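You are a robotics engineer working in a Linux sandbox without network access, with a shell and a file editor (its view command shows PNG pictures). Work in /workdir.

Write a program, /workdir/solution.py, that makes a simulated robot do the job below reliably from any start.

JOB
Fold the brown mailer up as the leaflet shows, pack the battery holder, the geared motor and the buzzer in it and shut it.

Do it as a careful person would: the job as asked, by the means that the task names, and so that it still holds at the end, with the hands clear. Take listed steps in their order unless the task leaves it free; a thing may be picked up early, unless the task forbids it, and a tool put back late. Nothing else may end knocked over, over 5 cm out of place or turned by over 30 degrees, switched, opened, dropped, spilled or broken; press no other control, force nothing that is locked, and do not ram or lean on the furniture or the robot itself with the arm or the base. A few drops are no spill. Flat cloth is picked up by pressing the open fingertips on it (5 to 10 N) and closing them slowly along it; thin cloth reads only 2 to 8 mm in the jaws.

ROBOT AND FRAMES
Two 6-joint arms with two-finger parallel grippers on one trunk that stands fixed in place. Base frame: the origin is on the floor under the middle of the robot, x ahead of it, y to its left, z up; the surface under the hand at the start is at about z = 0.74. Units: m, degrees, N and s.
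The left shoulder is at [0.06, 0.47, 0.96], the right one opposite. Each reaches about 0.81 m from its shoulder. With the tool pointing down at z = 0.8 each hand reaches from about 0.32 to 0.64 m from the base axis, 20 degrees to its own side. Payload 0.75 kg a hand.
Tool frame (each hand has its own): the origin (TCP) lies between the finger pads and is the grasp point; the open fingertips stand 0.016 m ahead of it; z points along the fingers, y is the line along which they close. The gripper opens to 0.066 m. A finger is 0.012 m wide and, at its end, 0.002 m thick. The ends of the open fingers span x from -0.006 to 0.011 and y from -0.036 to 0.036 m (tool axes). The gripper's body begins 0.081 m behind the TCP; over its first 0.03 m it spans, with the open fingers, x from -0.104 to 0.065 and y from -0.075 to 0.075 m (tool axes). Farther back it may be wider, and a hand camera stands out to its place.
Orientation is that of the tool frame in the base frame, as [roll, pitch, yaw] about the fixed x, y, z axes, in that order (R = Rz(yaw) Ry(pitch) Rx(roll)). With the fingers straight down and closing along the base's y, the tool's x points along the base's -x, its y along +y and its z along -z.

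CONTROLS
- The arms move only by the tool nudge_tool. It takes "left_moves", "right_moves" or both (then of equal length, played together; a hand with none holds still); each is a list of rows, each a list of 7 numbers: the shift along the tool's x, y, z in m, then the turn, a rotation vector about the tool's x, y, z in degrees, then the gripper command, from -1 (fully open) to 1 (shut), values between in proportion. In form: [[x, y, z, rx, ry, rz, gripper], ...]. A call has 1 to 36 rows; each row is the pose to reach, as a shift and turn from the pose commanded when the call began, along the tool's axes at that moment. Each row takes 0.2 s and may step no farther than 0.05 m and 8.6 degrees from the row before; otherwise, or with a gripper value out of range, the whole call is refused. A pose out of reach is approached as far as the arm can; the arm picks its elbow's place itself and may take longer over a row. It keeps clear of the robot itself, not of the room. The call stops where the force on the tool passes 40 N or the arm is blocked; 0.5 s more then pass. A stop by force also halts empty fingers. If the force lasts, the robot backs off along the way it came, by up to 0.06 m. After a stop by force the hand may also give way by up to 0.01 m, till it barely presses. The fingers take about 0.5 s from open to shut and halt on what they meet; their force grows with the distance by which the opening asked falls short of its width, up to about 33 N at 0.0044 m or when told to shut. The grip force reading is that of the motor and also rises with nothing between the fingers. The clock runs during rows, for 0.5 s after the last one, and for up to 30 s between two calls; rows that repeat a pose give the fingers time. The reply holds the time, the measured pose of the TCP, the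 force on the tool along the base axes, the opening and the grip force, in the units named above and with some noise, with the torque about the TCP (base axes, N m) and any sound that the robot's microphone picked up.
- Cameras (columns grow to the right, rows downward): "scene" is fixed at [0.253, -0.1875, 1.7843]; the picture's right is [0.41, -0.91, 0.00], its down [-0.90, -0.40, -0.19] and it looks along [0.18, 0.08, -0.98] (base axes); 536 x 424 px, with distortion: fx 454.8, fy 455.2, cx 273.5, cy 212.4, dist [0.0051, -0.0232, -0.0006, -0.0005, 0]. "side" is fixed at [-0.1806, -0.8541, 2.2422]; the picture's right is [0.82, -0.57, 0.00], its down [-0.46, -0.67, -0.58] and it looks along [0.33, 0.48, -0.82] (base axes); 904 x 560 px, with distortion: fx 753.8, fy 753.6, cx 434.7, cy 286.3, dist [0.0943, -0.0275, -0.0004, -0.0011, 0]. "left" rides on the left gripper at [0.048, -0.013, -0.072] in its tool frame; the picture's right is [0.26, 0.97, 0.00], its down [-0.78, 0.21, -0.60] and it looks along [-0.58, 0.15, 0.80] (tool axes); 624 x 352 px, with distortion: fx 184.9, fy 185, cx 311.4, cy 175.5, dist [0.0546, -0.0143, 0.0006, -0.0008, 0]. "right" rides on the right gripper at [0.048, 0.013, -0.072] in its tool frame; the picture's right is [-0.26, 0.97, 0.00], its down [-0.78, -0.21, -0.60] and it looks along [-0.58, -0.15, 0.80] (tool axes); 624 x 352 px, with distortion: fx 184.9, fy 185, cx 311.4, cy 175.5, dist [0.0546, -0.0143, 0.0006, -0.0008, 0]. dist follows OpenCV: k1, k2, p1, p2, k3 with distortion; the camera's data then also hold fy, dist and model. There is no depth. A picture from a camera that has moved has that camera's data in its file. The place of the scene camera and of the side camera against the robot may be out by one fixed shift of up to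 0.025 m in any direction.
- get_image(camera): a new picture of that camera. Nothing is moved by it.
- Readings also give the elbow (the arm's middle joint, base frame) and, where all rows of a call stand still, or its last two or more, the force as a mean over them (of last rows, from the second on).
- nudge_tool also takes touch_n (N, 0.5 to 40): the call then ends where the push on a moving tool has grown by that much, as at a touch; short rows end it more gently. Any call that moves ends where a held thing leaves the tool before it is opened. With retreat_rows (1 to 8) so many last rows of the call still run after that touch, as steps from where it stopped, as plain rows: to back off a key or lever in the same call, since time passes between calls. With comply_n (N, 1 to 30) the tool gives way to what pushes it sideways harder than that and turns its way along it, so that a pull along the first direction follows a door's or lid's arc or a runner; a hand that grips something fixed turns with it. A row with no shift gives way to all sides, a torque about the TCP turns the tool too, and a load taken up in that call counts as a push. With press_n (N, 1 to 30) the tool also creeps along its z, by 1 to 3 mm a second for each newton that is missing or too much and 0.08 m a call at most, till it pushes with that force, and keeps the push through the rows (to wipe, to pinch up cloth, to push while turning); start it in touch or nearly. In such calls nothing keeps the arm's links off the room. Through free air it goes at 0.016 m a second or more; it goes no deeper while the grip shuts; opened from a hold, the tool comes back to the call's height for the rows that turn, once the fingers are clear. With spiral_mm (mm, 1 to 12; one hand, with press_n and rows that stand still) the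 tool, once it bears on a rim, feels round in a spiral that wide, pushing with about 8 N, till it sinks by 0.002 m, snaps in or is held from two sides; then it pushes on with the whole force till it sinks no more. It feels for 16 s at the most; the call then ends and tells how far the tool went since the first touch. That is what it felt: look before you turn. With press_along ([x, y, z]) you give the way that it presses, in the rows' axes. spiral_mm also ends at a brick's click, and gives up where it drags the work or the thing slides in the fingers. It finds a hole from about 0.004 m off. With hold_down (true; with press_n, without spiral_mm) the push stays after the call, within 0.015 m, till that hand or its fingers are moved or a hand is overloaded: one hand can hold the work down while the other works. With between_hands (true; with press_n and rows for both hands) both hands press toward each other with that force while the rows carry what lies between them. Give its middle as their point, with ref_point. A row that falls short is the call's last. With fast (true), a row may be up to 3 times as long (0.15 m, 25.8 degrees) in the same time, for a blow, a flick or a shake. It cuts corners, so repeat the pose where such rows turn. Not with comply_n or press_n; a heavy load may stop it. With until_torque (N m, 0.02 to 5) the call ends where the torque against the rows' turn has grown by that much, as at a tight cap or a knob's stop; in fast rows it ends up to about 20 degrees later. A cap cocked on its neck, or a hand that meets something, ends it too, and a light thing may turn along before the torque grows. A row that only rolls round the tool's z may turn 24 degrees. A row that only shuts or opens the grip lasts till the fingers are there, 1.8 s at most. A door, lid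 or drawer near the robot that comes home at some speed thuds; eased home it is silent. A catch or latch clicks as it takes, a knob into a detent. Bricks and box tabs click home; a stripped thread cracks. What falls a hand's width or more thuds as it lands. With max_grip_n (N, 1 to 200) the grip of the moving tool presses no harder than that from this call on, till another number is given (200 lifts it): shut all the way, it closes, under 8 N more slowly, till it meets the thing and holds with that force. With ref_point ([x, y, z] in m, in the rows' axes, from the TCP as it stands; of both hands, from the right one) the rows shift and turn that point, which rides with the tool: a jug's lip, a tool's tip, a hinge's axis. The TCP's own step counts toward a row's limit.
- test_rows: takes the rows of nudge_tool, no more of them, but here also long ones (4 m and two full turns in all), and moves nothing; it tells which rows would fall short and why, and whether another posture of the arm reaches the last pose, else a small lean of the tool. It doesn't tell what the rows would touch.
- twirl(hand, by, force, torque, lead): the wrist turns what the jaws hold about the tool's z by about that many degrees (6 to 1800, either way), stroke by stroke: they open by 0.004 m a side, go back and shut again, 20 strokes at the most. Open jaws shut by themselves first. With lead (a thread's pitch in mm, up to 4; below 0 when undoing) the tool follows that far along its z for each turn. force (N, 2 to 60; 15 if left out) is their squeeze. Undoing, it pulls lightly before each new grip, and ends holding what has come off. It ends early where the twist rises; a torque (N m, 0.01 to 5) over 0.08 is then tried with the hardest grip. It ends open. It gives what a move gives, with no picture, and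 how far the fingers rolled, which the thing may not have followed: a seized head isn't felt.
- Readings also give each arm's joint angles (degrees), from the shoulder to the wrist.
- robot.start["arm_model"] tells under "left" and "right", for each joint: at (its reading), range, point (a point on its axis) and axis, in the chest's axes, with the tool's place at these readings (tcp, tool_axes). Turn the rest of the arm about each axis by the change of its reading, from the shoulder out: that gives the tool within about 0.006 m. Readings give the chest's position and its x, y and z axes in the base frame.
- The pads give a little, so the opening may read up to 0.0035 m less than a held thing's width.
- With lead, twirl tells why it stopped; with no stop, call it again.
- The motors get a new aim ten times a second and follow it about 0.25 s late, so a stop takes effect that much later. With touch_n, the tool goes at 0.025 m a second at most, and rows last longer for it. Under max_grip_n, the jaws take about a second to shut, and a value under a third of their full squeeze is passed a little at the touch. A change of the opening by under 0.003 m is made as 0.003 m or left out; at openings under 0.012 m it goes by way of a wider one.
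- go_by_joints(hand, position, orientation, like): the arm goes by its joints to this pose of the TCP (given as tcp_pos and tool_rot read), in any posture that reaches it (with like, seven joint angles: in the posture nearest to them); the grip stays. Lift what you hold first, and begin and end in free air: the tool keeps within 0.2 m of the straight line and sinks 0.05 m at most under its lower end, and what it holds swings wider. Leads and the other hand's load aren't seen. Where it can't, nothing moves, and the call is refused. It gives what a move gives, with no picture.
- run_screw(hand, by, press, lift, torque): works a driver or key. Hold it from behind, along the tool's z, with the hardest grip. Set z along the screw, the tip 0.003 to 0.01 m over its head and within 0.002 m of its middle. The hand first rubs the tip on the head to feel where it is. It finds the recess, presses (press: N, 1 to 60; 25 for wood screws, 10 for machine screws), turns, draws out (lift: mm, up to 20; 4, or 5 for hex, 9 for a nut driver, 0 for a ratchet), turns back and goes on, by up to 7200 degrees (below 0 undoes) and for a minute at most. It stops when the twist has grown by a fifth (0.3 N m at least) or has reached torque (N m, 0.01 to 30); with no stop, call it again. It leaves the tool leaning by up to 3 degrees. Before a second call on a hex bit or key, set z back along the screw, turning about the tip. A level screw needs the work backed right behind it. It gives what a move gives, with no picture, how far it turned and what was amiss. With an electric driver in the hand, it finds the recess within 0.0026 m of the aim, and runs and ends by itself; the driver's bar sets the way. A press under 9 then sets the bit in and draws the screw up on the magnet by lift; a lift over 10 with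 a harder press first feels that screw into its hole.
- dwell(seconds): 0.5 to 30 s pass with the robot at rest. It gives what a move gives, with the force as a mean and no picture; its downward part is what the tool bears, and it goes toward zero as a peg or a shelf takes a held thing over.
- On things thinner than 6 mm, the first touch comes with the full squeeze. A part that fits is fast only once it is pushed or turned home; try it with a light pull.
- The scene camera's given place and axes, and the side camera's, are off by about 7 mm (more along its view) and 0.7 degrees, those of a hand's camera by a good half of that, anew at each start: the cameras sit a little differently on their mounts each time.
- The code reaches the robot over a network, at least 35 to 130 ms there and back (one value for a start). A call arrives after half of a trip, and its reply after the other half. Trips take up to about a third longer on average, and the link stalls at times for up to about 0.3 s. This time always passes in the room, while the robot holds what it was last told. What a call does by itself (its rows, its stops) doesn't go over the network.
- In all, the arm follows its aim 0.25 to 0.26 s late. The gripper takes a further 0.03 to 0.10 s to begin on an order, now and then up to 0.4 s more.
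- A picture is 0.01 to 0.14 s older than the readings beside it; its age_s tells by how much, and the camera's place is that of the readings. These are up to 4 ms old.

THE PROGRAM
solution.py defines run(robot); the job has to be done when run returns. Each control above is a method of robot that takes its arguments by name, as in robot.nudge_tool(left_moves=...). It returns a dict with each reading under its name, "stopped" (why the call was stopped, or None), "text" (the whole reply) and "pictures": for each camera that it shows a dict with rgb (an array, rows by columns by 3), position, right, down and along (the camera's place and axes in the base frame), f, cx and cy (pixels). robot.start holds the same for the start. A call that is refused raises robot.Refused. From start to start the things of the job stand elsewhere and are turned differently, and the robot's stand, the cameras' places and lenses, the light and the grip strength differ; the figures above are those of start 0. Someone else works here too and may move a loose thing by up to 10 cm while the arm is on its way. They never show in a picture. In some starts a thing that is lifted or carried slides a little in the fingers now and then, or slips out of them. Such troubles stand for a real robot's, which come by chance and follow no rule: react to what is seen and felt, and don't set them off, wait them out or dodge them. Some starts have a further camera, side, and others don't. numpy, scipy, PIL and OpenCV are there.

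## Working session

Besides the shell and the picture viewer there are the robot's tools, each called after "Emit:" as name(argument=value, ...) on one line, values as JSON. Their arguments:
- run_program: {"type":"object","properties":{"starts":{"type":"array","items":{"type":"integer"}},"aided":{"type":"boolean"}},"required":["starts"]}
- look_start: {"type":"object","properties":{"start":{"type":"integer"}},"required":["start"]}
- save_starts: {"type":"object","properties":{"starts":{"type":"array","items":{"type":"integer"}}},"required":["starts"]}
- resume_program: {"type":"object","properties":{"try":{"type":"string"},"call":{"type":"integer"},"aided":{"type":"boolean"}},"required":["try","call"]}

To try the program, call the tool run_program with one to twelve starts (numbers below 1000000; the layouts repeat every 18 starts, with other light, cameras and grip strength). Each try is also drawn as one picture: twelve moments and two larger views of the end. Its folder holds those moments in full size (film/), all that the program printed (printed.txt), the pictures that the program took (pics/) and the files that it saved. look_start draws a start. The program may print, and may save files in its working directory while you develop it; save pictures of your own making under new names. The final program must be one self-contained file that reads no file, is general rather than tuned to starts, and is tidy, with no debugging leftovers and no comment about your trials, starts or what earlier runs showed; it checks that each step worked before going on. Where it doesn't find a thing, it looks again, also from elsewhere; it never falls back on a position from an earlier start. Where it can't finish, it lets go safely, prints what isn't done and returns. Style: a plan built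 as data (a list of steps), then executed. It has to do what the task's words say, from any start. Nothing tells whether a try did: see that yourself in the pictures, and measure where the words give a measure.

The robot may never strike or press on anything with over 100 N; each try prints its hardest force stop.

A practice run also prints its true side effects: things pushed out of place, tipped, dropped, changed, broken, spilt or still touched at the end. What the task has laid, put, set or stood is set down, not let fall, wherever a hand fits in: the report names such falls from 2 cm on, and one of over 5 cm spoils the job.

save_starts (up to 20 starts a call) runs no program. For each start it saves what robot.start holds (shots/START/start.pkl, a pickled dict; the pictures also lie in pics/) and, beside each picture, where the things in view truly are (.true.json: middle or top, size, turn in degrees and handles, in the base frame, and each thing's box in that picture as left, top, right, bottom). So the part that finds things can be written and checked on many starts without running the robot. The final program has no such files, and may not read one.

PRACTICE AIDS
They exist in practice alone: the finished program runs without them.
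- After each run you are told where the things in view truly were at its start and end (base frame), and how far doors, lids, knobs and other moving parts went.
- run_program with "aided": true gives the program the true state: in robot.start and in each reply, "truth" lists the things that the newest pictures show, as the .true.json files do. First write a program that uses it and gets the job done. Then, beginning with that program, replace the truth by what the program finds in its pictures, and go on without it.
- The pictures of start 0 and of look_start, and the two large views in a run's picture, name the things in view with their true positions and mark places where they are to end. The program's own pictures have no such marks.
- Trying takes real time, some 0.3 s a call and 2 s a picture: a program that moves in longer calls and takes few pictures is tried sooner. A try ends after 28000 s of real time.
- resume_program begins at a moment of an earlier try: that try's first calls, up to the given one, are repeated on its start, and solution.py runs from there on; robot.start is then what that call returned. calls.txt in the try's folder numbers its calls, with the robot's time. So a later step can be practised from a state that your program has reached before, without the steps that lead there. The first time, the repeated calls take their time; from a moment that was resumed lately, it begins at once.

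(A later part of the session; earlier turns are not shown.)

```bash
cd /workdir; cat src/00_head.py src/10_card.py src/20_view.py
```

```text
"""Folds the brown mailer, packs the battery holder, the geared motor and the buzzer in it, and shuts it.

The job is the list of steps that build_plan() returns; execute() runs each step until its check holds.
Card springs back to about 0.6 of a fold that was held for a while, so creases are over-folded and held.

The box frame has its origin under the middle of the mailer's base, X to the right, Y toward the lid, Z up.
Lengths are in metres and forces in newtons. Crease angles and tool leans are in degrees, the rest in radians.
"""
from collections import namedtuple
from contextlib import suppress
from functools import partial
from itertools import product

import cv2
import numpy as np
from scipy.spatial.transform import Rotation

TABLE = 0.74
HANDS = ('left', 'right')
OWN = {'left': -1, 'right': 1}
OTHER = {'left': 'right', 'right': 'left'}
EX, EY, EZ = np.eye(3)


class Trouble(Exception):
    """A move or a look that did not go as meant."""


# ---------------------------------------------------------------- geometry

def sind(a):
    return np.sin(np.radians(a))


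def cosd(a):
    return np.cos(np.radians(a))


def unit(v):
    return np.asarray(v, float) / (np.linalg.norm(v) + 1e-12)


def ry(a):
    c, s = np.cos(a), np.sin(a)
    return np.array([[c, 0, s], [0, 1, 0], [-s, 0, c]])


def rz(a):
    c, s = np.cos(a), np.sin(a)
    return np.array([[c, -s, 0], [s, c, 0], [0, 0, 1]])


def turn(vector):
    return cv2.Rodrigues(np.array(vector, float))[0]


def pose(R=np.eye(3), p=(0, 0, 0)):
    T = np.eye(4)
    T[:3, :3], T[:3, 3] = R, p
    return T


def inv(T):
    return pose(T[:3, :3].T, -T[:3, :3].T @ T[:3, 3])


def apply(T, points):
    return np.asarray(points, float) @ T[:3, :3].T + T[:3, 3]


def exp6(v):
    return pose(turn(v[3:]), v[:3])


def log6(T):
    return np.r_[T[:3, 3], Rotation.from_matrix(T[:3, :3]).as_rotvec()]


def flat(x, y, yaw):
    """A frame that lies on the table."""
    return pose(rz(yaw), [x, y, TABLE])


def heading(T):
    return np.arctan2(T[1, 0], T[0, 0])


def between(A, B, share):
    """The frame on the table that lies this share of the way from A to B."""
    x, y = A[:2, 3] + share * (B[:2, 3] - A[:2, 3])
    return flat(x, y, heading(A) + share * heading(inv(A) @ B))


def close(A, B, metres, degrees):
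    return np.linalg.norm(A[:2, 3] - B[:2, 3]) < metres and abs(np.degrees(heading(inv(A) @ B))) < degrees


def solve(residual, x, sigma, scale):
    """Robust least squares from x on, with a prior of spread sigma about zero."""
    prior = 1 / np.asarray(sigma, float) ** 2
    for k in range(4):
        r = residual(x)
        if k % 2 == 0:
            J = np.stack([(residual(x + e) - r) / 1e-6 for e in 1e-6 * np.eye(len(x))], 1)
        w = 1 / (1 + (r / scale) ** 2)
        x = x - np.linalg.solve(J.T @ (J * w[:, None]) + np.diag(prior), J.T @ (w * r) + prior * x)
    return x


# ---------------------------------------------------------------- the mailer's shape

MID = 0.0015                       # half the card's thickness
WALL_Y, WALL_HEIGHT = 0.059, 0.068  # the creases of the front and back walls, and the walls' height
SIDE_X, INNER_X, SIDE_END = 0.0983, 0.1732, 0.24
TUCK_Y, TUCK_END = 0.241, 0.303

Panel = namedtuple('Panel', 'parent pin axis outline')


def cut_panels():
    """The panels of the flat blank, each with the crease by which it hangs on its parent."""
    def mirrored(half):
        return np.r_[half, (np.array(half) * [-1, 1])[::-1]]

    cuts = {  # millimetres: parent, a point of the crease, the way the panel lies from it, outline
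        'base': (None, (0, 0), (0, 0), mirrored([(98.3, -59), (98.3, 59)])),
        'front': ('base', (0, -59), (0, -1), mirrored([(3, -116.5), (9, -121), (11, -127), (95, -127), (95, -59)])),
        'back': ('base', (0, 59), (0, 1), mirrored([(95, 59), (95, 127)])),
        'lid': ('back', (0, 127), (0, 1), mirrored([(87.5, 127), (87.5, 241)])),
        'tuck': ('lid', (0, 241), (0, 1), mirrored([(81.5, 241), (81.5, 288), (77, 298), (66, 303)]))}
    ear = np.array([(95, 62), (145, 62), (148, 65), (148, 111.5), (124, 124), (95, 124.5)])
    right_half = {
        'outer': ('base', 98.3, [(98.3, -60), (166.3, -60), (166.3, 60), (98.3, 60)]),
        'top': ('outer', 166.3, [(166.3, -57), (173.2, -57), (173.2, 57), (166.3, 57)]),
        'inner': ('top', 173.2, [(173.2, -57), (240, -53), (240, 53), (173.2, 57)]),
        'front ear': ('front', 95, (ear * [1, -1])[::-1]),
        'back ear': ('back', 95, ear),
        'wing': ('lid', 87.5, [(87.5, 130), (100, 132.5), (113, 141), (128, 156), (144, 180), (144.3, 213),
                               (87.5, 236)])}
    for (side, s), (name, (parent, x, outline)) in product(OWN.items(), right_half.items()):
        parent = f'{side} {parent}' if parent in right_half else parent
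        cuts[f'{side} {name}'] = (parent, (s * x, 0), (s, 0), (np.array(outline) * [s, 1])[::s])
    return {name: Panel(parent, np.r_[np.array(pin) * 1e-3, MID], np.cross([*lies, 0], EZ), outline * 1e-3)
            for name, (parent, pin, lies, outline) in cuts.items()}


PANELS = cut_panels()
NAMES = list(PANELS)
CREASES = NAMES[1:]
CORNERS = np.concatenate([np.c_[p.outline, np.zeros(len(p.outline))] for p in PANELS.values()])


def lineage(name):
    return [] if name == 'base' else [name] + lineage(PANELS[name].parent)


CARRIES = np.array([[crease in lineage(name) for crease in CREASES] for name in NAMES])


def frames(angles):
    """Where each panel of the flat blank goes in the box frame at these crease angles."""
    out = {'base': np.eye(4)}
    for name in CREASES:
        parent, pin, axis, _ = PANELS[name]
        R = turn(axis * np.radians(angles.get(name, 0.0)))
        out[name] = out[parent] @ pose(R, pin - R @ pin)
    return out


def outside(name, angles, x, y, gap=0.0):
    """The point that stands gap off a panel's outer face, at (x, y) of the flat blank."""
    return apply(frames(angles)[name], [x, y, -gap])


def draw_blank(B, pixel, shape):
    """A picture of the flat blank at B that holds each panel's number, and -1 beside it."""
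    picture = np.full(shape, -1, np.int16)
    for i, panel in enumerate(PANELS.values()):
        outline = pixel(panel.outline @ B[:2, :2].T + B[:2, 3])
        cv2.fillPoly(picture, [np.round(8 * outline).astype(np.int32)], i, shift=3)
    return picture


LABELS = draw_blank(np.eye(4), lambda p: p * 1e3 + 350, (700, 700))


def panel_at(points):
    cell = np.clip(np.round(points * 1e3 + 350), 0, 699).astype(int)
    return LABELS[cell[..., 1], cell[..., 0]]


# ---------------------------------------------------------------- pictures

def sample(picture, uv):
    """The picture's values at a two-dimensional array of pixels; nan beyond its rim."""
    uv = uv.astype(np.float32)
    return cv2.remap(picture, uv[..., 0], uv[..., 1], cv2.INTER_LINEAR,
                     borderMode=cv2.BORDER_CONSTANT, borderValue=np.nan)


def ramp(values, low, high):
    return np.clip((values - low) / (high - low), 0, 1).astype(np.float32)


class View:
    """A picture and its camera. Colours are reckoned against the grey of the table."""

    def __init__(self, picture):
        self.focal = np.array([picture['f'], picture.get('fy', picture['f'])])
        self.centre = np.array([picture['cx'], picture['cy']])
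        self.dist = np.array(picture.get('dist', np.zeros(5)), float)
        U, _, V = np.linalg.svd(np.c_[picture['right'], picture['down'], picture['along']])
        self.given = self.T = pose(U @ V, picture['position'])
        rgb = cv2.GaussianBlur(np.asarray(picture['rgb'], np.float32), (0, 0), 0.7)
        self.size = np.array(rgb.shape[1::-1])
        level = rgb.mean(-1)
        grey = (np.ptp(rgb, axis=-1) < 0.27 * level) & (level > 0.55 * np.percentile(level, 90))
        table = np.median(rgb[grey], 0) if grey.mean() > 0.02 else np.percentile(level, 85)
        red, green, blue = np.moveaxis(rgb / np.float32(table), -1, 0)
        self.light = (red + green + blue) / 3
        self.warmth = (red - blue) / (3 * self.light + 0.2)
        self.yellow = (green - blue) / (3 * self.light + 0.2)
        self.brown = ramp(self.warmth, 0.08, 0.13)
        self.bare = (1 - self.brown) * ramp(self.light, 0.5, 0.65)
        self.clear = self.brown + self.bare          # not hidden by the dark arms

    def pixel(self, X):
        """The pixels of points that are given in the camera's frame."""
        z = np.maximum(X[..., 2], 1e-4)
        x, y = X[..., 0] / z, X[..., 1] / z
        k1, k2, p1, p2, k3 = self.dist
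        r2 = np.minimum(x * x + y * y, 4.2)
        gain = 1 + r2 * (k1 + r2 * (k2 + r2 * k3))
        return np.stack([x * gain + 2 * p1 * x * y + p2 * (r2 + 2 * x * x),
                         y * gain + p1 * (r2 + 2 * y * y) + 2 * p2 * x * y], -1) * self.focal + self.centre

    def project(self, points, T=None):
        return self.pixel(apply(inv(self.T if T is None else T), points))

    def holds(self, uv, rim=5):
        return (uv >= rim).all(-1) & (uv < self.size - rim).all(-1)

    def rays(self, uv):
        K = np.array([[self.focal[0], 0, self.centre[0]], [0, self.focal[1], self.centre[1]], [0, 0, 1]])
        xy = cv2.undistortPointsIter(np.asarray(uv, float).reshape(-1, 1, 2), K, self.dist, None, None,
                                     (cv2.TERM_CRITERIA_COUNT, 20, 0)).reshape(-1, 2)
        return np.c_[xy, np.ones(len(xy))]


class Grid:
    """Square cells over a part of the table; columns run along x and rows along y."""

    def __init__(self, low, high, cell):
        self.low, self.cell = np.array(low, float), cell
        self.points = np.stack(np.meshgrid(*(np.arange(a, b, cell) for a, b in zip(low, high))), -1)
        self.shape = self.points.shape[:2]

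    def pixel(self, points):
        return (points - self.low) / self.cell

    def seen(self, view, picture, height=0.0):
        """One of a view's pictures as it would look from above, if all in it lay at this height."""
        return sample(picture, view.project(np.dstack([self.points, np.full(self.shape, TABLE + height)])))

    def best(self, score):
        """The highest of the cells' scores, and its x and y."""
        return score.max(), *self.points[np.unravel_index(score.argmax(), self.shape)]


def correlate(picture, stencil):
    return cv2.filter2D(picture, -1, stencil.astype(np.float32), borderType=cv2.BORDER_CONSTANT)


WORKSPACE = ((0.1, -0.7), (0.85, 0.7))


def find_blank(view, yaws):
    """The rough place of the flat blank, and the share of it that the view shows there."""
    grid = Grid(*WORKSPACE, 0.007)
    card = np.nan_to_num(grid.seen(view, view.brown - view.bare))
    n = int(0.33 / grid.cell)
    found = []
    for yaw in yaws:
        shape = (draw_blank(pose(rz(yaw)), lambda p: p / grid.cell + n, (2 * n + 1,) * 2) >= 0).astype(np.float32)
        stencil = 2 * shape - cv2.dilate(shape, np.ones((5, 5)))
        found.append((*grid.best(correlate(card, stencil / np.abs(stencil).sum())), yaw))
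    score, *place = max(found)
    return flat(*place), score


def find_table_edges(view, B):
    """The straight lines that pass close before the flat blank, each as its normal and its offset along that."""
    grid = Grid((0.1, -0.6), (0.65, 0.6), 0.003)
    light = np.nan_to_num(grid.seen(view, view.light))
    free = cv2.erode((grid.seen(view, view.bare) > 0.5).astype(np.uint8), np.ones((9, 9))) > 0
    slope = np.stack(np.gradient(light - cv2.GaussianBlur(light, (0, 0), 2.5))[::-1], -1)[free]
    lines = []
    for angle in np.arange(-45, 45.1, 0.5):
        normal = np.array([cosd(angle), sind(angle)])
        first = (apply(B, CORNERS)[:, :2] @ normal).min() - 0.08
        band = ((grid.points[free] @ normal - first) / grid.cell).astype(int)
        near = (band > 0) & (band < 36)
        length = np.abs(np.bincount(band[near], np.clip(slope[near] @ normal / 0.02, -1, 1) * grid.cell, 36))
        lines.append((length.max(), *normal, first + grid.cell * length.argmax()))
    edges = [line[1:] for i, line in enumerate(lines) if line[0] > 0.1 and line == max(lines[max(i - 12, 0):i + 13])]
    return np.array(edges + [(1, 0, min(apply(B, CORNERS)[:, 0].min(), 0.2))])


def oblong(x0, x1, width):
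    return np.array(list(product((x0, x1), (-width / 2, width / 2)))) * 1e-3


Thing = namedtuple('Thing', 'width spot top feature parts')   # spot, top: where along it to grip and to press
THINGS = {  # parts: outline, height, and the feature's value there
    'battery holder': Thing(0.034, 0, 0, lambda v: ramp(v.light, 0.7, 0.4), [(oblong(-34, 34, 34), 0.018, 1)]),
    'buzzer': Thing(0.033, 0, 0, lambda v: ramp(v.light, 0.9, 1.35),
                    [(oblong(-24, 24, 8), 0.002, 0.7),
                     (0.0165 * np.c_[cosd(np.arange(0, 360, 15)), sind(np.arange(0, 360, 15))], 0.017, 1)]),
    'geared motor': Thing(0.023, -0.004, -0.012, lambda v: ramp(v.yellow, 0.12, 0.22) - 0.4 * ramp(v.light, 0.7, 0.3),
                          [(oblong(25, 32.5, 17), 0.017, -0.4), (oblong(4, 25, 20), 0.017, -0.15),
                           (oblong(-32.5, 4.5, 22.5), 0.019, 1)])}


def match_thing(view, thing, grid, yaws, lean):
    """The best likeness of a thing within the grid, and its x, y and yaw; lean is the parallax for each metre."""
    feature = np.nan_to_num(grid.seen(view, thing.feature(view), 0.009))
    n, rim = int(0.07 / grid.cell), 2 * int(0.01 / grid.cell) + 1
    found = []
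    for yaw in yaws:
        shape = np.zeros((2 * n + 1,) * 2, np.float32)
        for outline, height, value in thing.parts:
            corners = np.concatenate([outline @ rz(yaw)[:2, :2].T + lean * (z - 0.009) for z in (0, height)])
            hull = cv2.convexHull(np.round(8 * (corners / grid.cell + n)).astype(np.int32))
            cv2.fillConvexPoly(shape, hull, value, shift=3)
        weight = cv2.dilate(np.float32(shape != 0), cv2.getStructuringElement(cv2.MORPH_ELLIPSE, (rim, rim)))
        weight /= weight.sum()
        level = ramp(correlate(feature, (shape == 1) / (shape == 1).sum()), 0.2, 0.45)
        shape = cv2.GaussianBlur(shape, (0, 0), 0.8)
        shape -= (shape * weight).sum()
        spread = np.abs(correlate(feature ** 2, weight) - correlate(feature, weight) ** 2) + 0.1 ** 2
        likeness = correlate(feature, shape * weight) / np.sqrt(spread * (shape ** 2 * weight).sum())
        found.append((*grid.best(likeness * level), yaw))
    return max(found)


def find_thing(view, name, window=WORKSPACE):
    """Where a thing lies on the table, and how alike the picture is there, from 0 to 1."""
    thing = THINGS[name]
    _, x, y, _ = match_thing(view, thing, Grid(*window, 0.004), np.radians(np.arange(0, 360, 20)), np.zeros(2))
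    eye, spot = view.T[:3, 3], np.array([x, y])
    lean = np.clip((spot - eye[:2]) / (eye[2] - TABLE - 0.009), -2, 2)
    grid = Grid(spot - 0.07, spot + 0.07, 0.0015)
    score, *place = match_thing(view, thing, grid, np.radians(np.arange(0, 360, 5)), lean)
    return flat(*place), score
```

```bash
cd /workdir; cat src/30_fit.py src/40_arm.py
```

```text
# ---------------------------------------------------------------- fitting the mailer's shape to pictures

def lay_marks(step=0.005):
    """Points along the panels' edges and dark lines: panel, place, normal, and a line's crease (-1 for an edge)."""
    marks = []

    def add(name, a, b, crease):
        n, along = int(np.linalg.norm(b - a) / step), unit(b - a)
        marks.extend((NAMES.index(name), *(a + (b - a) * (k + 0.5) / n), along[1], -along[0], crease) for k in range(n))

    for name, (parent, pin, axis, outline) in PANELS.items():
        for a, b in zip(outline, np.roll(outline, -1, 0)):
            add(name, a, b, -1)
        if parent and not name.endswith(('top', 'inner')):
            a, *_, b = outline[np.abs((outline - pin[:2]) @ [axis[1], axis[0]]) < 1e-4]
            trim = (b - a) * (0.36 if name.endswith('outer') else 0.06)
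            add(name, a + trim, b - trim, NAMES.index(name))
    for x, y in product((-0.0905, 0.0905), (-0.041, 0.021)):
        add('base', np.array([x, y]), np.array([x, y + 0.0201]), 0)
    marks = np.array(marks)
    marks = marks[(np.abs(marks[:, 1]) < SIDE_END - 0.001) | (np.abs(marks[:, 2]) < 0.018)]
    return marks[:, 0].astype(int), marks[:, 1:3], np.c_[marks[:, 3:5], np.zeros(len(marks))], marks[:, 5].astype(int)


MARKS = lay_marks()
Sighting = namedtuple('Sighting', 'panel point normal uv sigma reach expected')
Fit = namedtuple('Fit', 'B angles cameras good expected information')


def placed(B, angles):
    return np.array([B @ T for T in frames(angles).values()])


def moved(F, panel, points):
    return np.einsum('nij,nj->ni', F[panel, :3, :3], points) + F[panel, :3, 3]


def cast(F, eye, rays):
    """The nearest panel along each ray, and how many ray lengths away it is."""
    origin, way = np.einsum('pi,pij->pj', eye - F[:, :3, 3], F[:, :3, :3])[:, None], rays @ F[:, :3, :3]
    depth = (MID - origin[..., 2]) / (way[..., 2] + 1e-12)
    hit = (panel_at(origin[..., :2] + depth[..., None] * way[..., :2]) == np.arange(len(F))[:, None]) & (depth > 0)
    depth = np.where(hit, depth, np.inf)
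    return np.where(hit.any(0), depth.argmin(0), -1), depth.min(0)


def peak(score, offsets):
    """Where each row of scores peaks, and how high; of like peaks the one nearer the middle wins."""
    score = np.nan_to_num(score, nan=-1)
    before, top, after = score[:, :-2], score[:, 1:-1], score[:, 2:]
    height = np.where((before > 0) & (after > 0) & (top >= before) & (top >= after), top, 0)
    place = offsets[1:-1] + np.diff(offsets)[0] / 2 * (before - after) / np.minimum(before - 2 * top + after, -1e-6)
    best = np.arange(len(top)), np.argmax(height * (1 - 0.3 * np.abs(offsets[1:-1]) / offsets[-1]), 1)
    return place[best], height[best]


def sight_marks(view, T, F, angles, reach):
    """Seeks the visible marks within reach millimetres of where a camera at T should show them."""
    panel, point, normal, crease = MARKS
    eye = T[:3, 3]
    to_eye = np.einsum('nji,nj->ni', F[panel, :3, :3], eye - F[panel, :3, 3]) - np.c_[point, np.full(len(point), MID)]
    cut_shows = ((to_eye * normal).sum(1) > 0) & (crease < 0)
    point = np.c_[point, np.where((to_eye[:, 2] > 0) != cut_shows, 2 * MID, 0)]
    X = apply(inv(T), moved(F, panel, point))
    uv = view.pixel(X)
    unfolded = np.array([abs(angles.get(name, 0)) < 12 for name in NAMES])[crease] & (to_eye[:, 2] > 0)
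    shown = (((crease < 0) | unfolded) & (np.hypot(X[:, 0], X[:, 1]) < 2 * X[:, 2]) & (X[:, 2] > 0.02)
             & view.holds(uv) & (np.abs(to_eye[:, 2]) > 0.1 * np.linalg.norm(to_eye, axis=1)))
    if not shown.any():
        return None
    panel, point, normal, crease, X, uv = (a[shown] for a in (panel, point, normal, crease, X, uv))
    along, across = (view.project(moved(F, panel, point + 0.001 * d), T) - uv for d in (np.cross(EZ, normal), normal))
    along /= np.linalg.norm(along, axis=1)[:, None] + 1e-9
    per_mm = along[:, 1] * across[:, 0] - along[:, 0] * across[:, 1]
    out = along[:, ::-1] * [1, -1] * np.sign(per_mm)[:, None]
    scale = view.focal[0] * 0.001 / np.linalg.norm(X, axis=1)
    aside = (2.5 + 2.5 * scale)[:, None] * out
    (inner, _), (outer, depth) = (cast(F, eye, view.rays(uv + k * aside) @ T[:3, :3].T) for k in (-1, 1))
    bent = np.abs((F[panel, :3, 2] * F[outer, :3, 2]).sum(1)) < 0.9
    is_line = (crease >= 0) & (outer >= 0) & ~bent
    is_rim = (crease < 0) & (outer < 0)
    is_step = (crease < 0) & (outer >= 0) & bent & (depth > X[:, 2] + 0.012)

    reach = max(round(reach * np.median(scale)), 2)
    offsets = np.arange(-reach, reach + 0.01, 0.5)
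    N, L = out[:, None], 2 * along[:, None]
    G, W = uv[:, None] + offsets[:, None] * N, np.clip(4 * np.abs(per_mm), 2.5, 12)[:, None, None] * N

    def light(at):
        return sum(sample(view.light, at + k * L) for k in (-1, 0, 1)) / 3 + 0.005

    def least(picture, middle, away):
        return np.minimum(sample(picture, middle - away), sample(picture, middle + away))

    a, b = light(G - W), light(G + W)
    on_card = least(view.brown, G, W) > 0.5
    rim = (sample(view.warmth, G - 1.5 * N) - sample(view.warmth, G + 1.5 * N)) / 0.05
    line = (1 - (light(G - 0.2 * W) + light(G) + light(G + 0.2 * W)) / (1.5 * (a + b))) / 0.035
    step = np.abs(np.log(light(G - 1.5 * N) / light(G + 1.5 * N))) / 0.08
    score = np.select([is_rim[:, None] & (least(view.clear, G, 3.5 * N) > 0.5),
                       (is_line & (np.abs(per_mm) > 0.35))[:, None] & on_card & (np.abs(a - b) < 0.2 * a),
                       is_step[:, None] & on_card], [rim, line, step], -1)
    offset, height = peak(score, offsets)
    expected = (inner == panel) & (is_line | is_rim | is_step) & (least(view.clear, uv[None], aside)[0] > 0.5)
    ok = expected & (height > 1)
    sigma = np.hypot(0.5, np.where(is_step, 1.2, 0.3) * scale)
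    return Sighting(panel[ok], point[ok], out[ok], (uv + offset[:, None] * out)[ok], sigma[ok], reach,
                    np.bincount(panel[ok | expected & ~is_line], minlength=len(NAMES)))


def misses(view, T, seen, points):
    return ((view.project(points, T) - seen.uv) * seen.normal).sum(1)


def fit_card(views, B, angles, loose, place=(0.01, 0.04), shake=(0.0007, 0.005), reaches=(14, 9, 6, 4, 3)):
    """Fits the box's place, its crease angles and the cameras' poses to the views.

    loose gives the spread of uncertain creases; place and shake give the spread in shift and turn of the box and
    of the cameras.
    """
    n = 3 + len(CREASES)
    first = np.array([angles.get(name, 0.0) for name in CREASES])
    spread = [loose.get(name, 3.0 if abs(angle) > 3 else 0.3) for name, angle in zip(CREASES, first)]
    prior = 1 / np.r_[place[0], place, np.radians(spread), np.tile(np.repeat(shake, 3), len(views))] ** 2
    x = np.zeros(len(prior))

    def state():
        box, folds = B @ pose(rz(x[2]), [x[0], x[1], 0]), dict(zip(CREASES, first + np.degrees(x[3:n])))
        cameras = [B @ exp6(d) @ inv(B) @ view.T for view, d in zip(views, x[n:].reshape(-1, 6))]
        return box, folds, cameras, placed(box, folds)

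    for reach, repeat in product(reaches, range(3)):
        box, folds, cameras, F = state()
        if repeat == 0:
            sightings = [sight_marks(view, T, F, folds, reach) for view, T in zip(views, cameras)]
        axes = np.array([T[:3, :3] @ PANELS[name].axis for name, T in zip(CREASES, F[1:])])
        pins = np.array([apply(T, PANELS[name].pin) for name, T in zip(CREASES, F[1:])])
        information, slope = np.zeros((len(x), len(x))), np.zeros(len(x))
        good, expected = np.zeros((2, len(NAMES)), int)
        for k, (view, T, seen) in enumerate(zip(views, cameras, sightings)):
            if seen is None:
                continue
            P = moved(F, seen.panel, seen.point)
            miss = misses(view, T, seen, P)
            pull = np.stack([(misses(view, T, seen, P + e) - miss) / 1e-5 for e in 1e-5 * np.eye(3)], 1)
            whole = np.c_[pull @ B[:3, :3], np.cross(P - B[:3, 3], pull) @ B[:3, :3]]
            J = np.zeros((len(P), len(x)))
            J[:, :3] = whole[:, [0, 1, 5]]
            J[:, 3:n] = (np.cross(P[:, None] - pins, pull[:, None]) * axes).sum(2) * CARRIES[seen.panel]
            J[:, n + 6 * k:n + 6 * k + 6] = -whole
            weight = 1 / (3 * (np.maximum(seen.sigma, seen.reach / 5) ** 2 + miss ** 2))
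            information += J.T @ (J * weight[:, None])
            slope += J.T @ (weight * miss)
            good += np.bincount(seen.panel[np.abs(miss) < 2.2 * seen.sigma], minlength=len(NAMES))
            expected += seen.expected
        x -= np.linalg.solve(information + np.diag(prior), slope + prior * x)
    return Fit(*state()[:3], good, expected, information)


def agreement(views, B, angles):
    """How many more of the marks the views show than they lack, if the box stood so."""
    F = placed(B, angles)
    sightings = filter(None, (sight_marks(view, view.T, F, angles, 5) for view in views))
    return sum(len(seen.panel) - 0.4 * seen.expected.sum() for seen in sightings)


def find_box(view, B, angles):
    """The rough place, within a hand's length of B, where the box's outline covers the brown in a view from above."""
    grid = Grid(B[:2, 3] - 0.48, B[:2, 3] + 0.48, 0.005)
    card = np.nan_to_num(grid.seen(view, view.brown - view.bare))
    near = np.linalg.norm(grid.points - B[:2, 3], axis=-1) < 0.15
    eye, n = view.T[:3, 3] - B[:3, 3], int(0.33 / grid.cell)
    found = []
    for yaw in heading(B) + np.radians(np.arange(-45, 46, 2.5)):
        shape = np.zeros((2 * n + 1,) * 2, np.float32)
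        for T, panel in zip(placed(pose(rz(yaw)), angles), PANELS.values()):
            P = apply(T, np.c_[panel.outline, np.full(len(panel.outline), MID)])
            shadow = eye[:2] + (P[:, :2] - eye[:2]) * eye[2] / (eye[2] - P[:, 2:])
            cv2.fillPoly(shape, [np.round(8 * (shadow / grid.cell + n)).astype(np.int32)], 1, shift=3)
        found.append((*grid.best(correlate(card, shape) * near), yaw))
    return flat(*max(found)[1:])


# ---------------------------------------------------------------- the arms

SHOULDER = {'left': np.array([0.06, 0.47, 0.96]), 'right': np.array([0.06, -0.47, 0.96])}
UPPER_ARM, FOREARM, HAND = np.array([0.06, 0, 0.3]), 0.3, 0.1997
JOINT_AXES = (2, 1, 1, 2, 1, 2)
JOINT_SIGNS = {'left': np.array([-1, 1, 1, -1, 1, -1]), 'right': np.ones(6)}
JOINT_LOW, JOINT_HIGH = np.radians([[-174, -103, 3, -174, -104, -174], [174, 69, 177, 174, 125, 174]])
MASSES = [(1, 0.8, (0.02, 0, 0.21)), (2, 0.32, (0, 0, 0.1)), (3, 0.41, (0, 0, -0.05)), (4, 0.115, (0, 0, 0.04)),
          (5, 0.85, (-0.015, 0, -0.105))]                       # joint, kilograms, place in the joint's frame
SAG = np.radians([0, 0.14, 0.11, 0.55, 0.15, 0])                # for each N m of the arm's weight
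GIVE = np.radians([0.75, 0.15, 0.16, 0.8, 0.35, 2.0])           # for each N m that the tool exerts
PLAY = np.radians([0.12, 0.1, 0.42, 0.18, 0.2, 0.22])           # by how much friction keeps a joint short
PLAY_UNDER_LOAD = np.radians([0, 0.075, 0, 0, 0, 0])
FLAW_SPREAD = np.repeat([0.003, 0.005, 0.005, 0.008, 0.015, 0.06], 3)   # stand, camera mount and joint zeros
OPEN, TIP = 0.066, np.array([0.0035, 0, 0.0153])
REACH, CLEAR_OF_TRUNK = 0.58, 0.26                              # the wrist's greatest radius and its least x


def chain(hand, q):
    """The frame after each joint; the last is the tool's."""
    R, axes = np.eye(3), []
    for angle, axis in zip(q, JOINT_AXES):
        R = R @ (rz if axis == 2 else ry)(angle)
        axes.append(R)
    elbow = SHOULDER[hand] + axes[1] @ UPPER_ARM
    wrist = elbow + axes[2][:, 2] * FOREARM
    return list(map(pose, axes, (SHOULDER[hand], SHOULDER[hand], elbow, wrist, wrist, wrist + R[:, 2] * HAND)))


def joints_for(hand, T, near):
    """The joint angles nearest to near that put the tool at T, or None."""
    wrist = T[:3, 3] - T[:3, 2] * HAND - SHOULDER[hand]
    a, b, d = np.linalg.norm(UPPER_ARM), FOREARM, np.linalg.norm(wrist)
    if d >= a + b:
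        return None
    crook = np.arctan2(UPPER_ARM[0], UPPER_ARM[2])
    q1 = np.arctan2(wrist[1], wrist[0])
    q2 = np.arctan2(np.hypot(*wrist[:2]), wrist[2]) - np.arccos((a * a + d * d - b * b) / (2 * a * d)) - crook
    q3 = np.pi - np.arccos((a * a + b * b - d * d) / (2 * a * b)) + crook
    M = (rz(q1) @ ry(q2 + q3)).T @ T[:3, :3]
    postures = np.array([[q1, q2, q3, np.arctan2(s * M[1, 2], s * M[0, 2]), s * np.arccos(np.clip(M[2, 2], -1, 1)),
                          np.arctan2(s * M[2, 1], -s * M[2, 0])] for s in (1, -1)])
    change = (postures - near + np.pi) % (2 * np.pi) - np.pi
    return near + change[np.abs(change).sum(1).argmin()]


def within_limits(q, margin=0.0):
    return q is not None and (q > JOINT_LOW + margin).all() and (q < JOINT_HIGH - margin).all()


def joint_torques(hand, q, push):
    """The torques on the joints from the arm's weight, and those that make the tool exert the wrench push."""
    links = chain(hand, q)
    weight, load = np.zeros((2, 6))
    for j, (T, k) in enumerate(zip(links, JOINT_AXES)):
        axis, origin = T[:3, k], T[:3, 3]
        moment = sum(mass * (apply(links[i], place) - origin) for i, mass, place in MASSES if i >= j)
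        weight[j] = 9.81 * (moment[0] * axis[1] - moment[1] * axis[0])
        load[j] = axis @ (np.cross(links[-1][:3, 3] - origin, push[:3]) + push[3:])
    return weight, load


Stop = namedtuple('Stop', 'T width push')


def way(azimuth, dip):
    return np.array([cosd(dip) * cosd(azimuth), cosd(dip) * sind(azimuth), -sind(dip)])


def inward(dip):
    return way(180, dip)


def stop(hand, B, tip, along, x_hint=-EY, width=0.0, finger=None, push=(0, 0, 0)):
    """A place on a hand's way, given in the frame B with X toward the hand's own side.

    tip is where the fingertips are, or the one that lies toward finger; push is the force that they exert.
    """
    mirror = np.array([OWN[hand], 1, 1])
    z = unit(mirror * along)
    y = unit(np.cross(z, mirror * x_hint))
    offset = TIP if finger is None else TIP + EY * np.sign(y @ (mirror * finger)) * (width / 2 + 0.001)
    T = B @ pose(np.c_[np.cross(y, z), y, z], mirror * tip) @ pose(p=-offset)
    force = B[:3, :3] @ (mirror * push)
    return Stop(T, width, np.r_[force, np.cross(T[:3, :3] @ offset, force)])


class Arm:
    """One arm's readings, its flaws as the survey found them, and what it was last told."""

    def __init__(self, hand, start):
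        self.hand, self.flaws, self.finger_marks = hand, np.zeros(18), []
        self.take(start)
        self.halt()
        self.opening = OPEN
        self.given_mount = inv(self.read) @ View(start['pictures'][hand]).given

    def take(self, reply):
        rotation = Rotation.from_euler('xyz', reply[f'{self.hand}_tool_rot'], degrees=True)
        self.read = pose(rotation.as_matrix(), reply[f'{self.hand}_tcp_pos'])
        self.width = reply[f'{self.hand}_grip_width']
        rough = np.radians(np.delete(reply[f'{self.hand}_joint angles'], 2)) * JOINT_SIGNS[self.hand]
        fine = joints_for(self.hand, self.read, rough)
        self.q = fine if fine is not None and np.abs(fine - rough).max() < 0.02 else rough

    def halt(self):
        """After a stop the motors hold the measured pose, and bear the arm's weight by themselves."""
        self.command, self.aim, self.strained = self.read, self.q, self.q
        self.push, self.lag = np.zeros((2, 6))
        self.bias = SAG * joint_torques(self.hand, self.q, self.push)[0]

    def stand(self, flaws):
        return pose(p=SHOULDER[self.hand]) @ exp6(flaws[:6]) @ pose(p=-SHOULDER[self.hand])

    def tool(self, q=None, flaws=None):
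        """Where the tool truly is at these joint readings."""
        flaws = self.flaws if flaws is None else flaws
        return self.stand(flaws) @ chain(self.hand, (self.q if q is None else q) + flaws[12:])[-1]

    def mount(self, flaws=None):
        return self.given_mount @ exp6((self.flaws if flaws is None else flaws)[6:12])

    def joints(self, T, near):
        q = joints_for(self.hand, inv(self.stand(self.flaws)) @ T, near + self.flaws[12:])
        return None if q is None else q - self.flaws[12:]

    def order(self, q, push):
        """Sets the command that brings the joints to q against weight and friction, with the tool exerting push."""
        weight, load = joint_torques(self.hand, q, push)
        strained = q + GIVE * load
        self.lag = np.clip(self.lag + (strained - self.strained) / np.radians(0.1), -1, 1)
        self.aim, self.strained, self.push = q, strained, push
        friction = (PLAY + PLAY_UNDER_LOAD * np.abs(weight)) * self.lag
        self.command = chain(self.hand, strained - SAG * weight + friction + self.bias)[-1]

    def shifted(self, by, width=None):
        """The stop that lies this far from the present aim, without any push."""
        return Stop(pose(p=by) @ self.tool(self.aim), self.opening if width is None else width, np.zeros(6))

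    def row(self):
        return np.r_[self.aim, self.opening, self.push]

    def line(self, q, T, n):
        """Joint aims for n even steps from q to T; the hand rolls the long way round where the short one is barred."""
        A = self.tool(q)
        lean = Rotation.align_vectors([T[:3, 2]], [A[:3, 2]])[0].as_rotvec()
        roll = heading((turn(lean) @ A[:3, :3]).T @ T[:3, :3])
        shares, path = np.arange(1, n + 1) / n, []
        for k in shares:
            q = self.joints(pose(turn(lean * k) @ A[:3, :3] @ rz(roll * k), A[:3, 3] + (T - A)[:3, 3] * k), q)
            if q is None:
                raise Trouble(f'a place is beyond the reach of the {self.hand} hand')
            path.append(q)
        path = np.array(path)
        path[:, 5] -= shares * 2 * np.pi * np.round(q[5] / (2 * np.pi))
        if not within_limits(path):
            raise Trouble(f'a joint of the {self.hand} arm would pass its limit')
        return path

    def rows(self, stops, step):
        """Rows of joint aims, opening and push along straight lines through the stops."""
        rows = [self.row()]
        for T, width, push in [stops] if isinstance(stops, Stop) else stops:
            q, had, wanted = rows[-1][:6], rows[-1][6:], np.r_[width, push]
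            eighth = log6(inv(self.tool(q)) @ self.tool(self.line(q, T, 8)[0]))
            n = 1 + int(max(8 * np.linalg.norm(eighth[:3]) / step, 8 * np.linalg.norm(eighth[3:]) / np.radians(6),
                            abs(width - had[0]) / 0.02, np.linalg.norm(push[:3] - had[1:4]) / 4))
            rows.extend(np.c_[self.line(q, T, n), np.linspace(had, wanted, n + 1)[1:]])
        return np.array(rows[1:])


class Rig:
    """The robot's controls, and what is known of the things on the table."""

    def __init__(self, robot):
        self.robot = robot
        self.arms = {hand: Arm(hand, robot.start) for hand in HANDS}
        self.clicks = 0
        self.scene = None                       # the scene camera's true pose
        self.table = None                       # lines that bound the part of the table that is known to be free
        self.sideways = self.bench = None       # the two places at which the box is worked on
        self.B, self.angles = None, {}          # the box frame and the crease angles
        self.unsure, self.locked = [], set()    # creases that have moved since the last look, and that cannot move
        self.things, self.packed = {}, {}       # where each thing lies on the table, and its slot in the box

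    def expect(self, angles):
        """Notes the angles at which creases should come to rest, for the next look to test."""
        self.angles.update(angles)
        self.unsure = [name for name in CREASES if name in angles or name in self.unsure]

    def take(self, reply):
        self.clicks += reply['text'].count('click')
        for arm in self.arms.values():
            arm.take(reply)
        if reply['stopped'] or 'out of reach' in reply['text']:
            for arm in self.arms.values():
                arm.halt()
            raise Trouble(reply['stopped'] or 'a move fell short')

    def jump(self, hand, q):
        """Moves by the joints, in free air. This also ends what a stop has left in the motors."""
        arm = self.arms[hand]
        arm.bias = np.zeros(6)
        arm.order(q, np.zeros(6))
        self.take(self.robot.go_by_joints(
            hand=hand, position=arm.command[:3, 3].tolist(),
            orientation=Rotation.from_matrix(arm.command[:3, :3]).as_euler('xyz', degrees=True).tolist(),
            like=np.insert(np.degrees(q * JOINT_SIGNS[hand]), 2, 0).tolist()))

    def play(self, paths, **options):
        """Plays the hands' rows together, the shorter path drawn out to the length of the longer."""
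        n = max(map(len, paths.values()))
        for first in range(0, n, 36):
            shares, moves = (np.arange(first, min(first + 36, n)) + 1) / n, {}
            if first == 0:
                paths = {hand: np.r_[[self.arms[hand].row()], path] for hand, path in paths.items()}
            for hand, path in paths.items():
                arm, rows = self.arms[hand], []
                back = inv(arm.command)
                for row in np.stack([np.interp(shares, np.linspace(0, 1, len(path)), c) for c in path.T], 1):
                    arm.order(row[:6], row[7:])
                    arm.opening, move = row[6], log6(back @ arm.command)
                    rows.append(np.r_[move[:3], np.degrees(move[3:]), np.clip(1 - 2 * row[6] / OPEN, -1, 1)].tolist())
                moves[f'{hand}_moves'] = rows
            self.take(self.robot.nudge_tool(**moves, **options))

    def both(self, stops, step=0.01, **options):
        self.play({hand: self.arms[hand].rows(own, step) for hand, own in stops.items()}, **options)

    def go(self, hand, stops, step=0.01, **options):
        self.both({hand: stops}, step, **options)

    def fly(self, stops):
        """A quick move through free air, with the grip's full force allowed again."""
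        for hand in stops:
            self.arms[hand].bias = np.zeros(6)
        self.both(stops, 0.03, max_grip_n=200)

    def swing(self, hand, q):
        """Moves along a straight line in the joints, and rests at its end."""
        arm = self.arms[hand]
        tools = [arm.tool(on_the_way) for on_the_way in np.linspace(arm.aim, q, 21)]
        steps = np.array([log6(inv(A) @ B) for A, B in zip(tools, tools[1:])]).reshape(-1, 2, 3)
        n = 1 + int(20 * (np.linalg.norm(steps, axis=2) / [0.032, np.radians(6.5)]).max())
        last = np.r_[q, OPEN, np.zeros(6)]
        self.play({hand: np.r_[np.linspace(arm.row(), last, n + 1)[1:], [last, last]]})

    def settle(self, hand, tolerance=0.001, tries=2):
        """Takes up what friction has left between a free hand and its aim."""
        arm = self.arms[hand]
        for _ in range(tries):
            if np.linalg.norm((arm.tool() - arm.tool(arm.aim))[:3, 3]) < tolerance:
                return
            short = arm.aim - arm.q
            off = np.abs(short) > np.radians([0.06, 0.06, 0.08, 0.2, 0.12, 0.4])
            arm.bias = arm.bias + np.where(off & (np.sign(short) * arm.lag >= 0.5), 0.9 * short, 0)
            arm.lag = np.where(off, np.sign(short), arm.lag)
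            self.play({hand: [arm.row()] * 2})

    def wait(self, seconds):
        self.take(self.robot.dwell(seconds=seconds))

    def look(self, camera):
        view = View(self.robot.get_image(camera=camera)['pictures'][camera])
        if camera in HANDS:
            arm = self.arms[camera]
            q = joints_for(camera, view.given @ inv(arm.given_mount), arm.q)
            arm.q = arm.q if q is None else q
            view.T = arm.tool() @ arm.mount()
        elif self.scene is not None:
            view.T = self.scene
        return view
```

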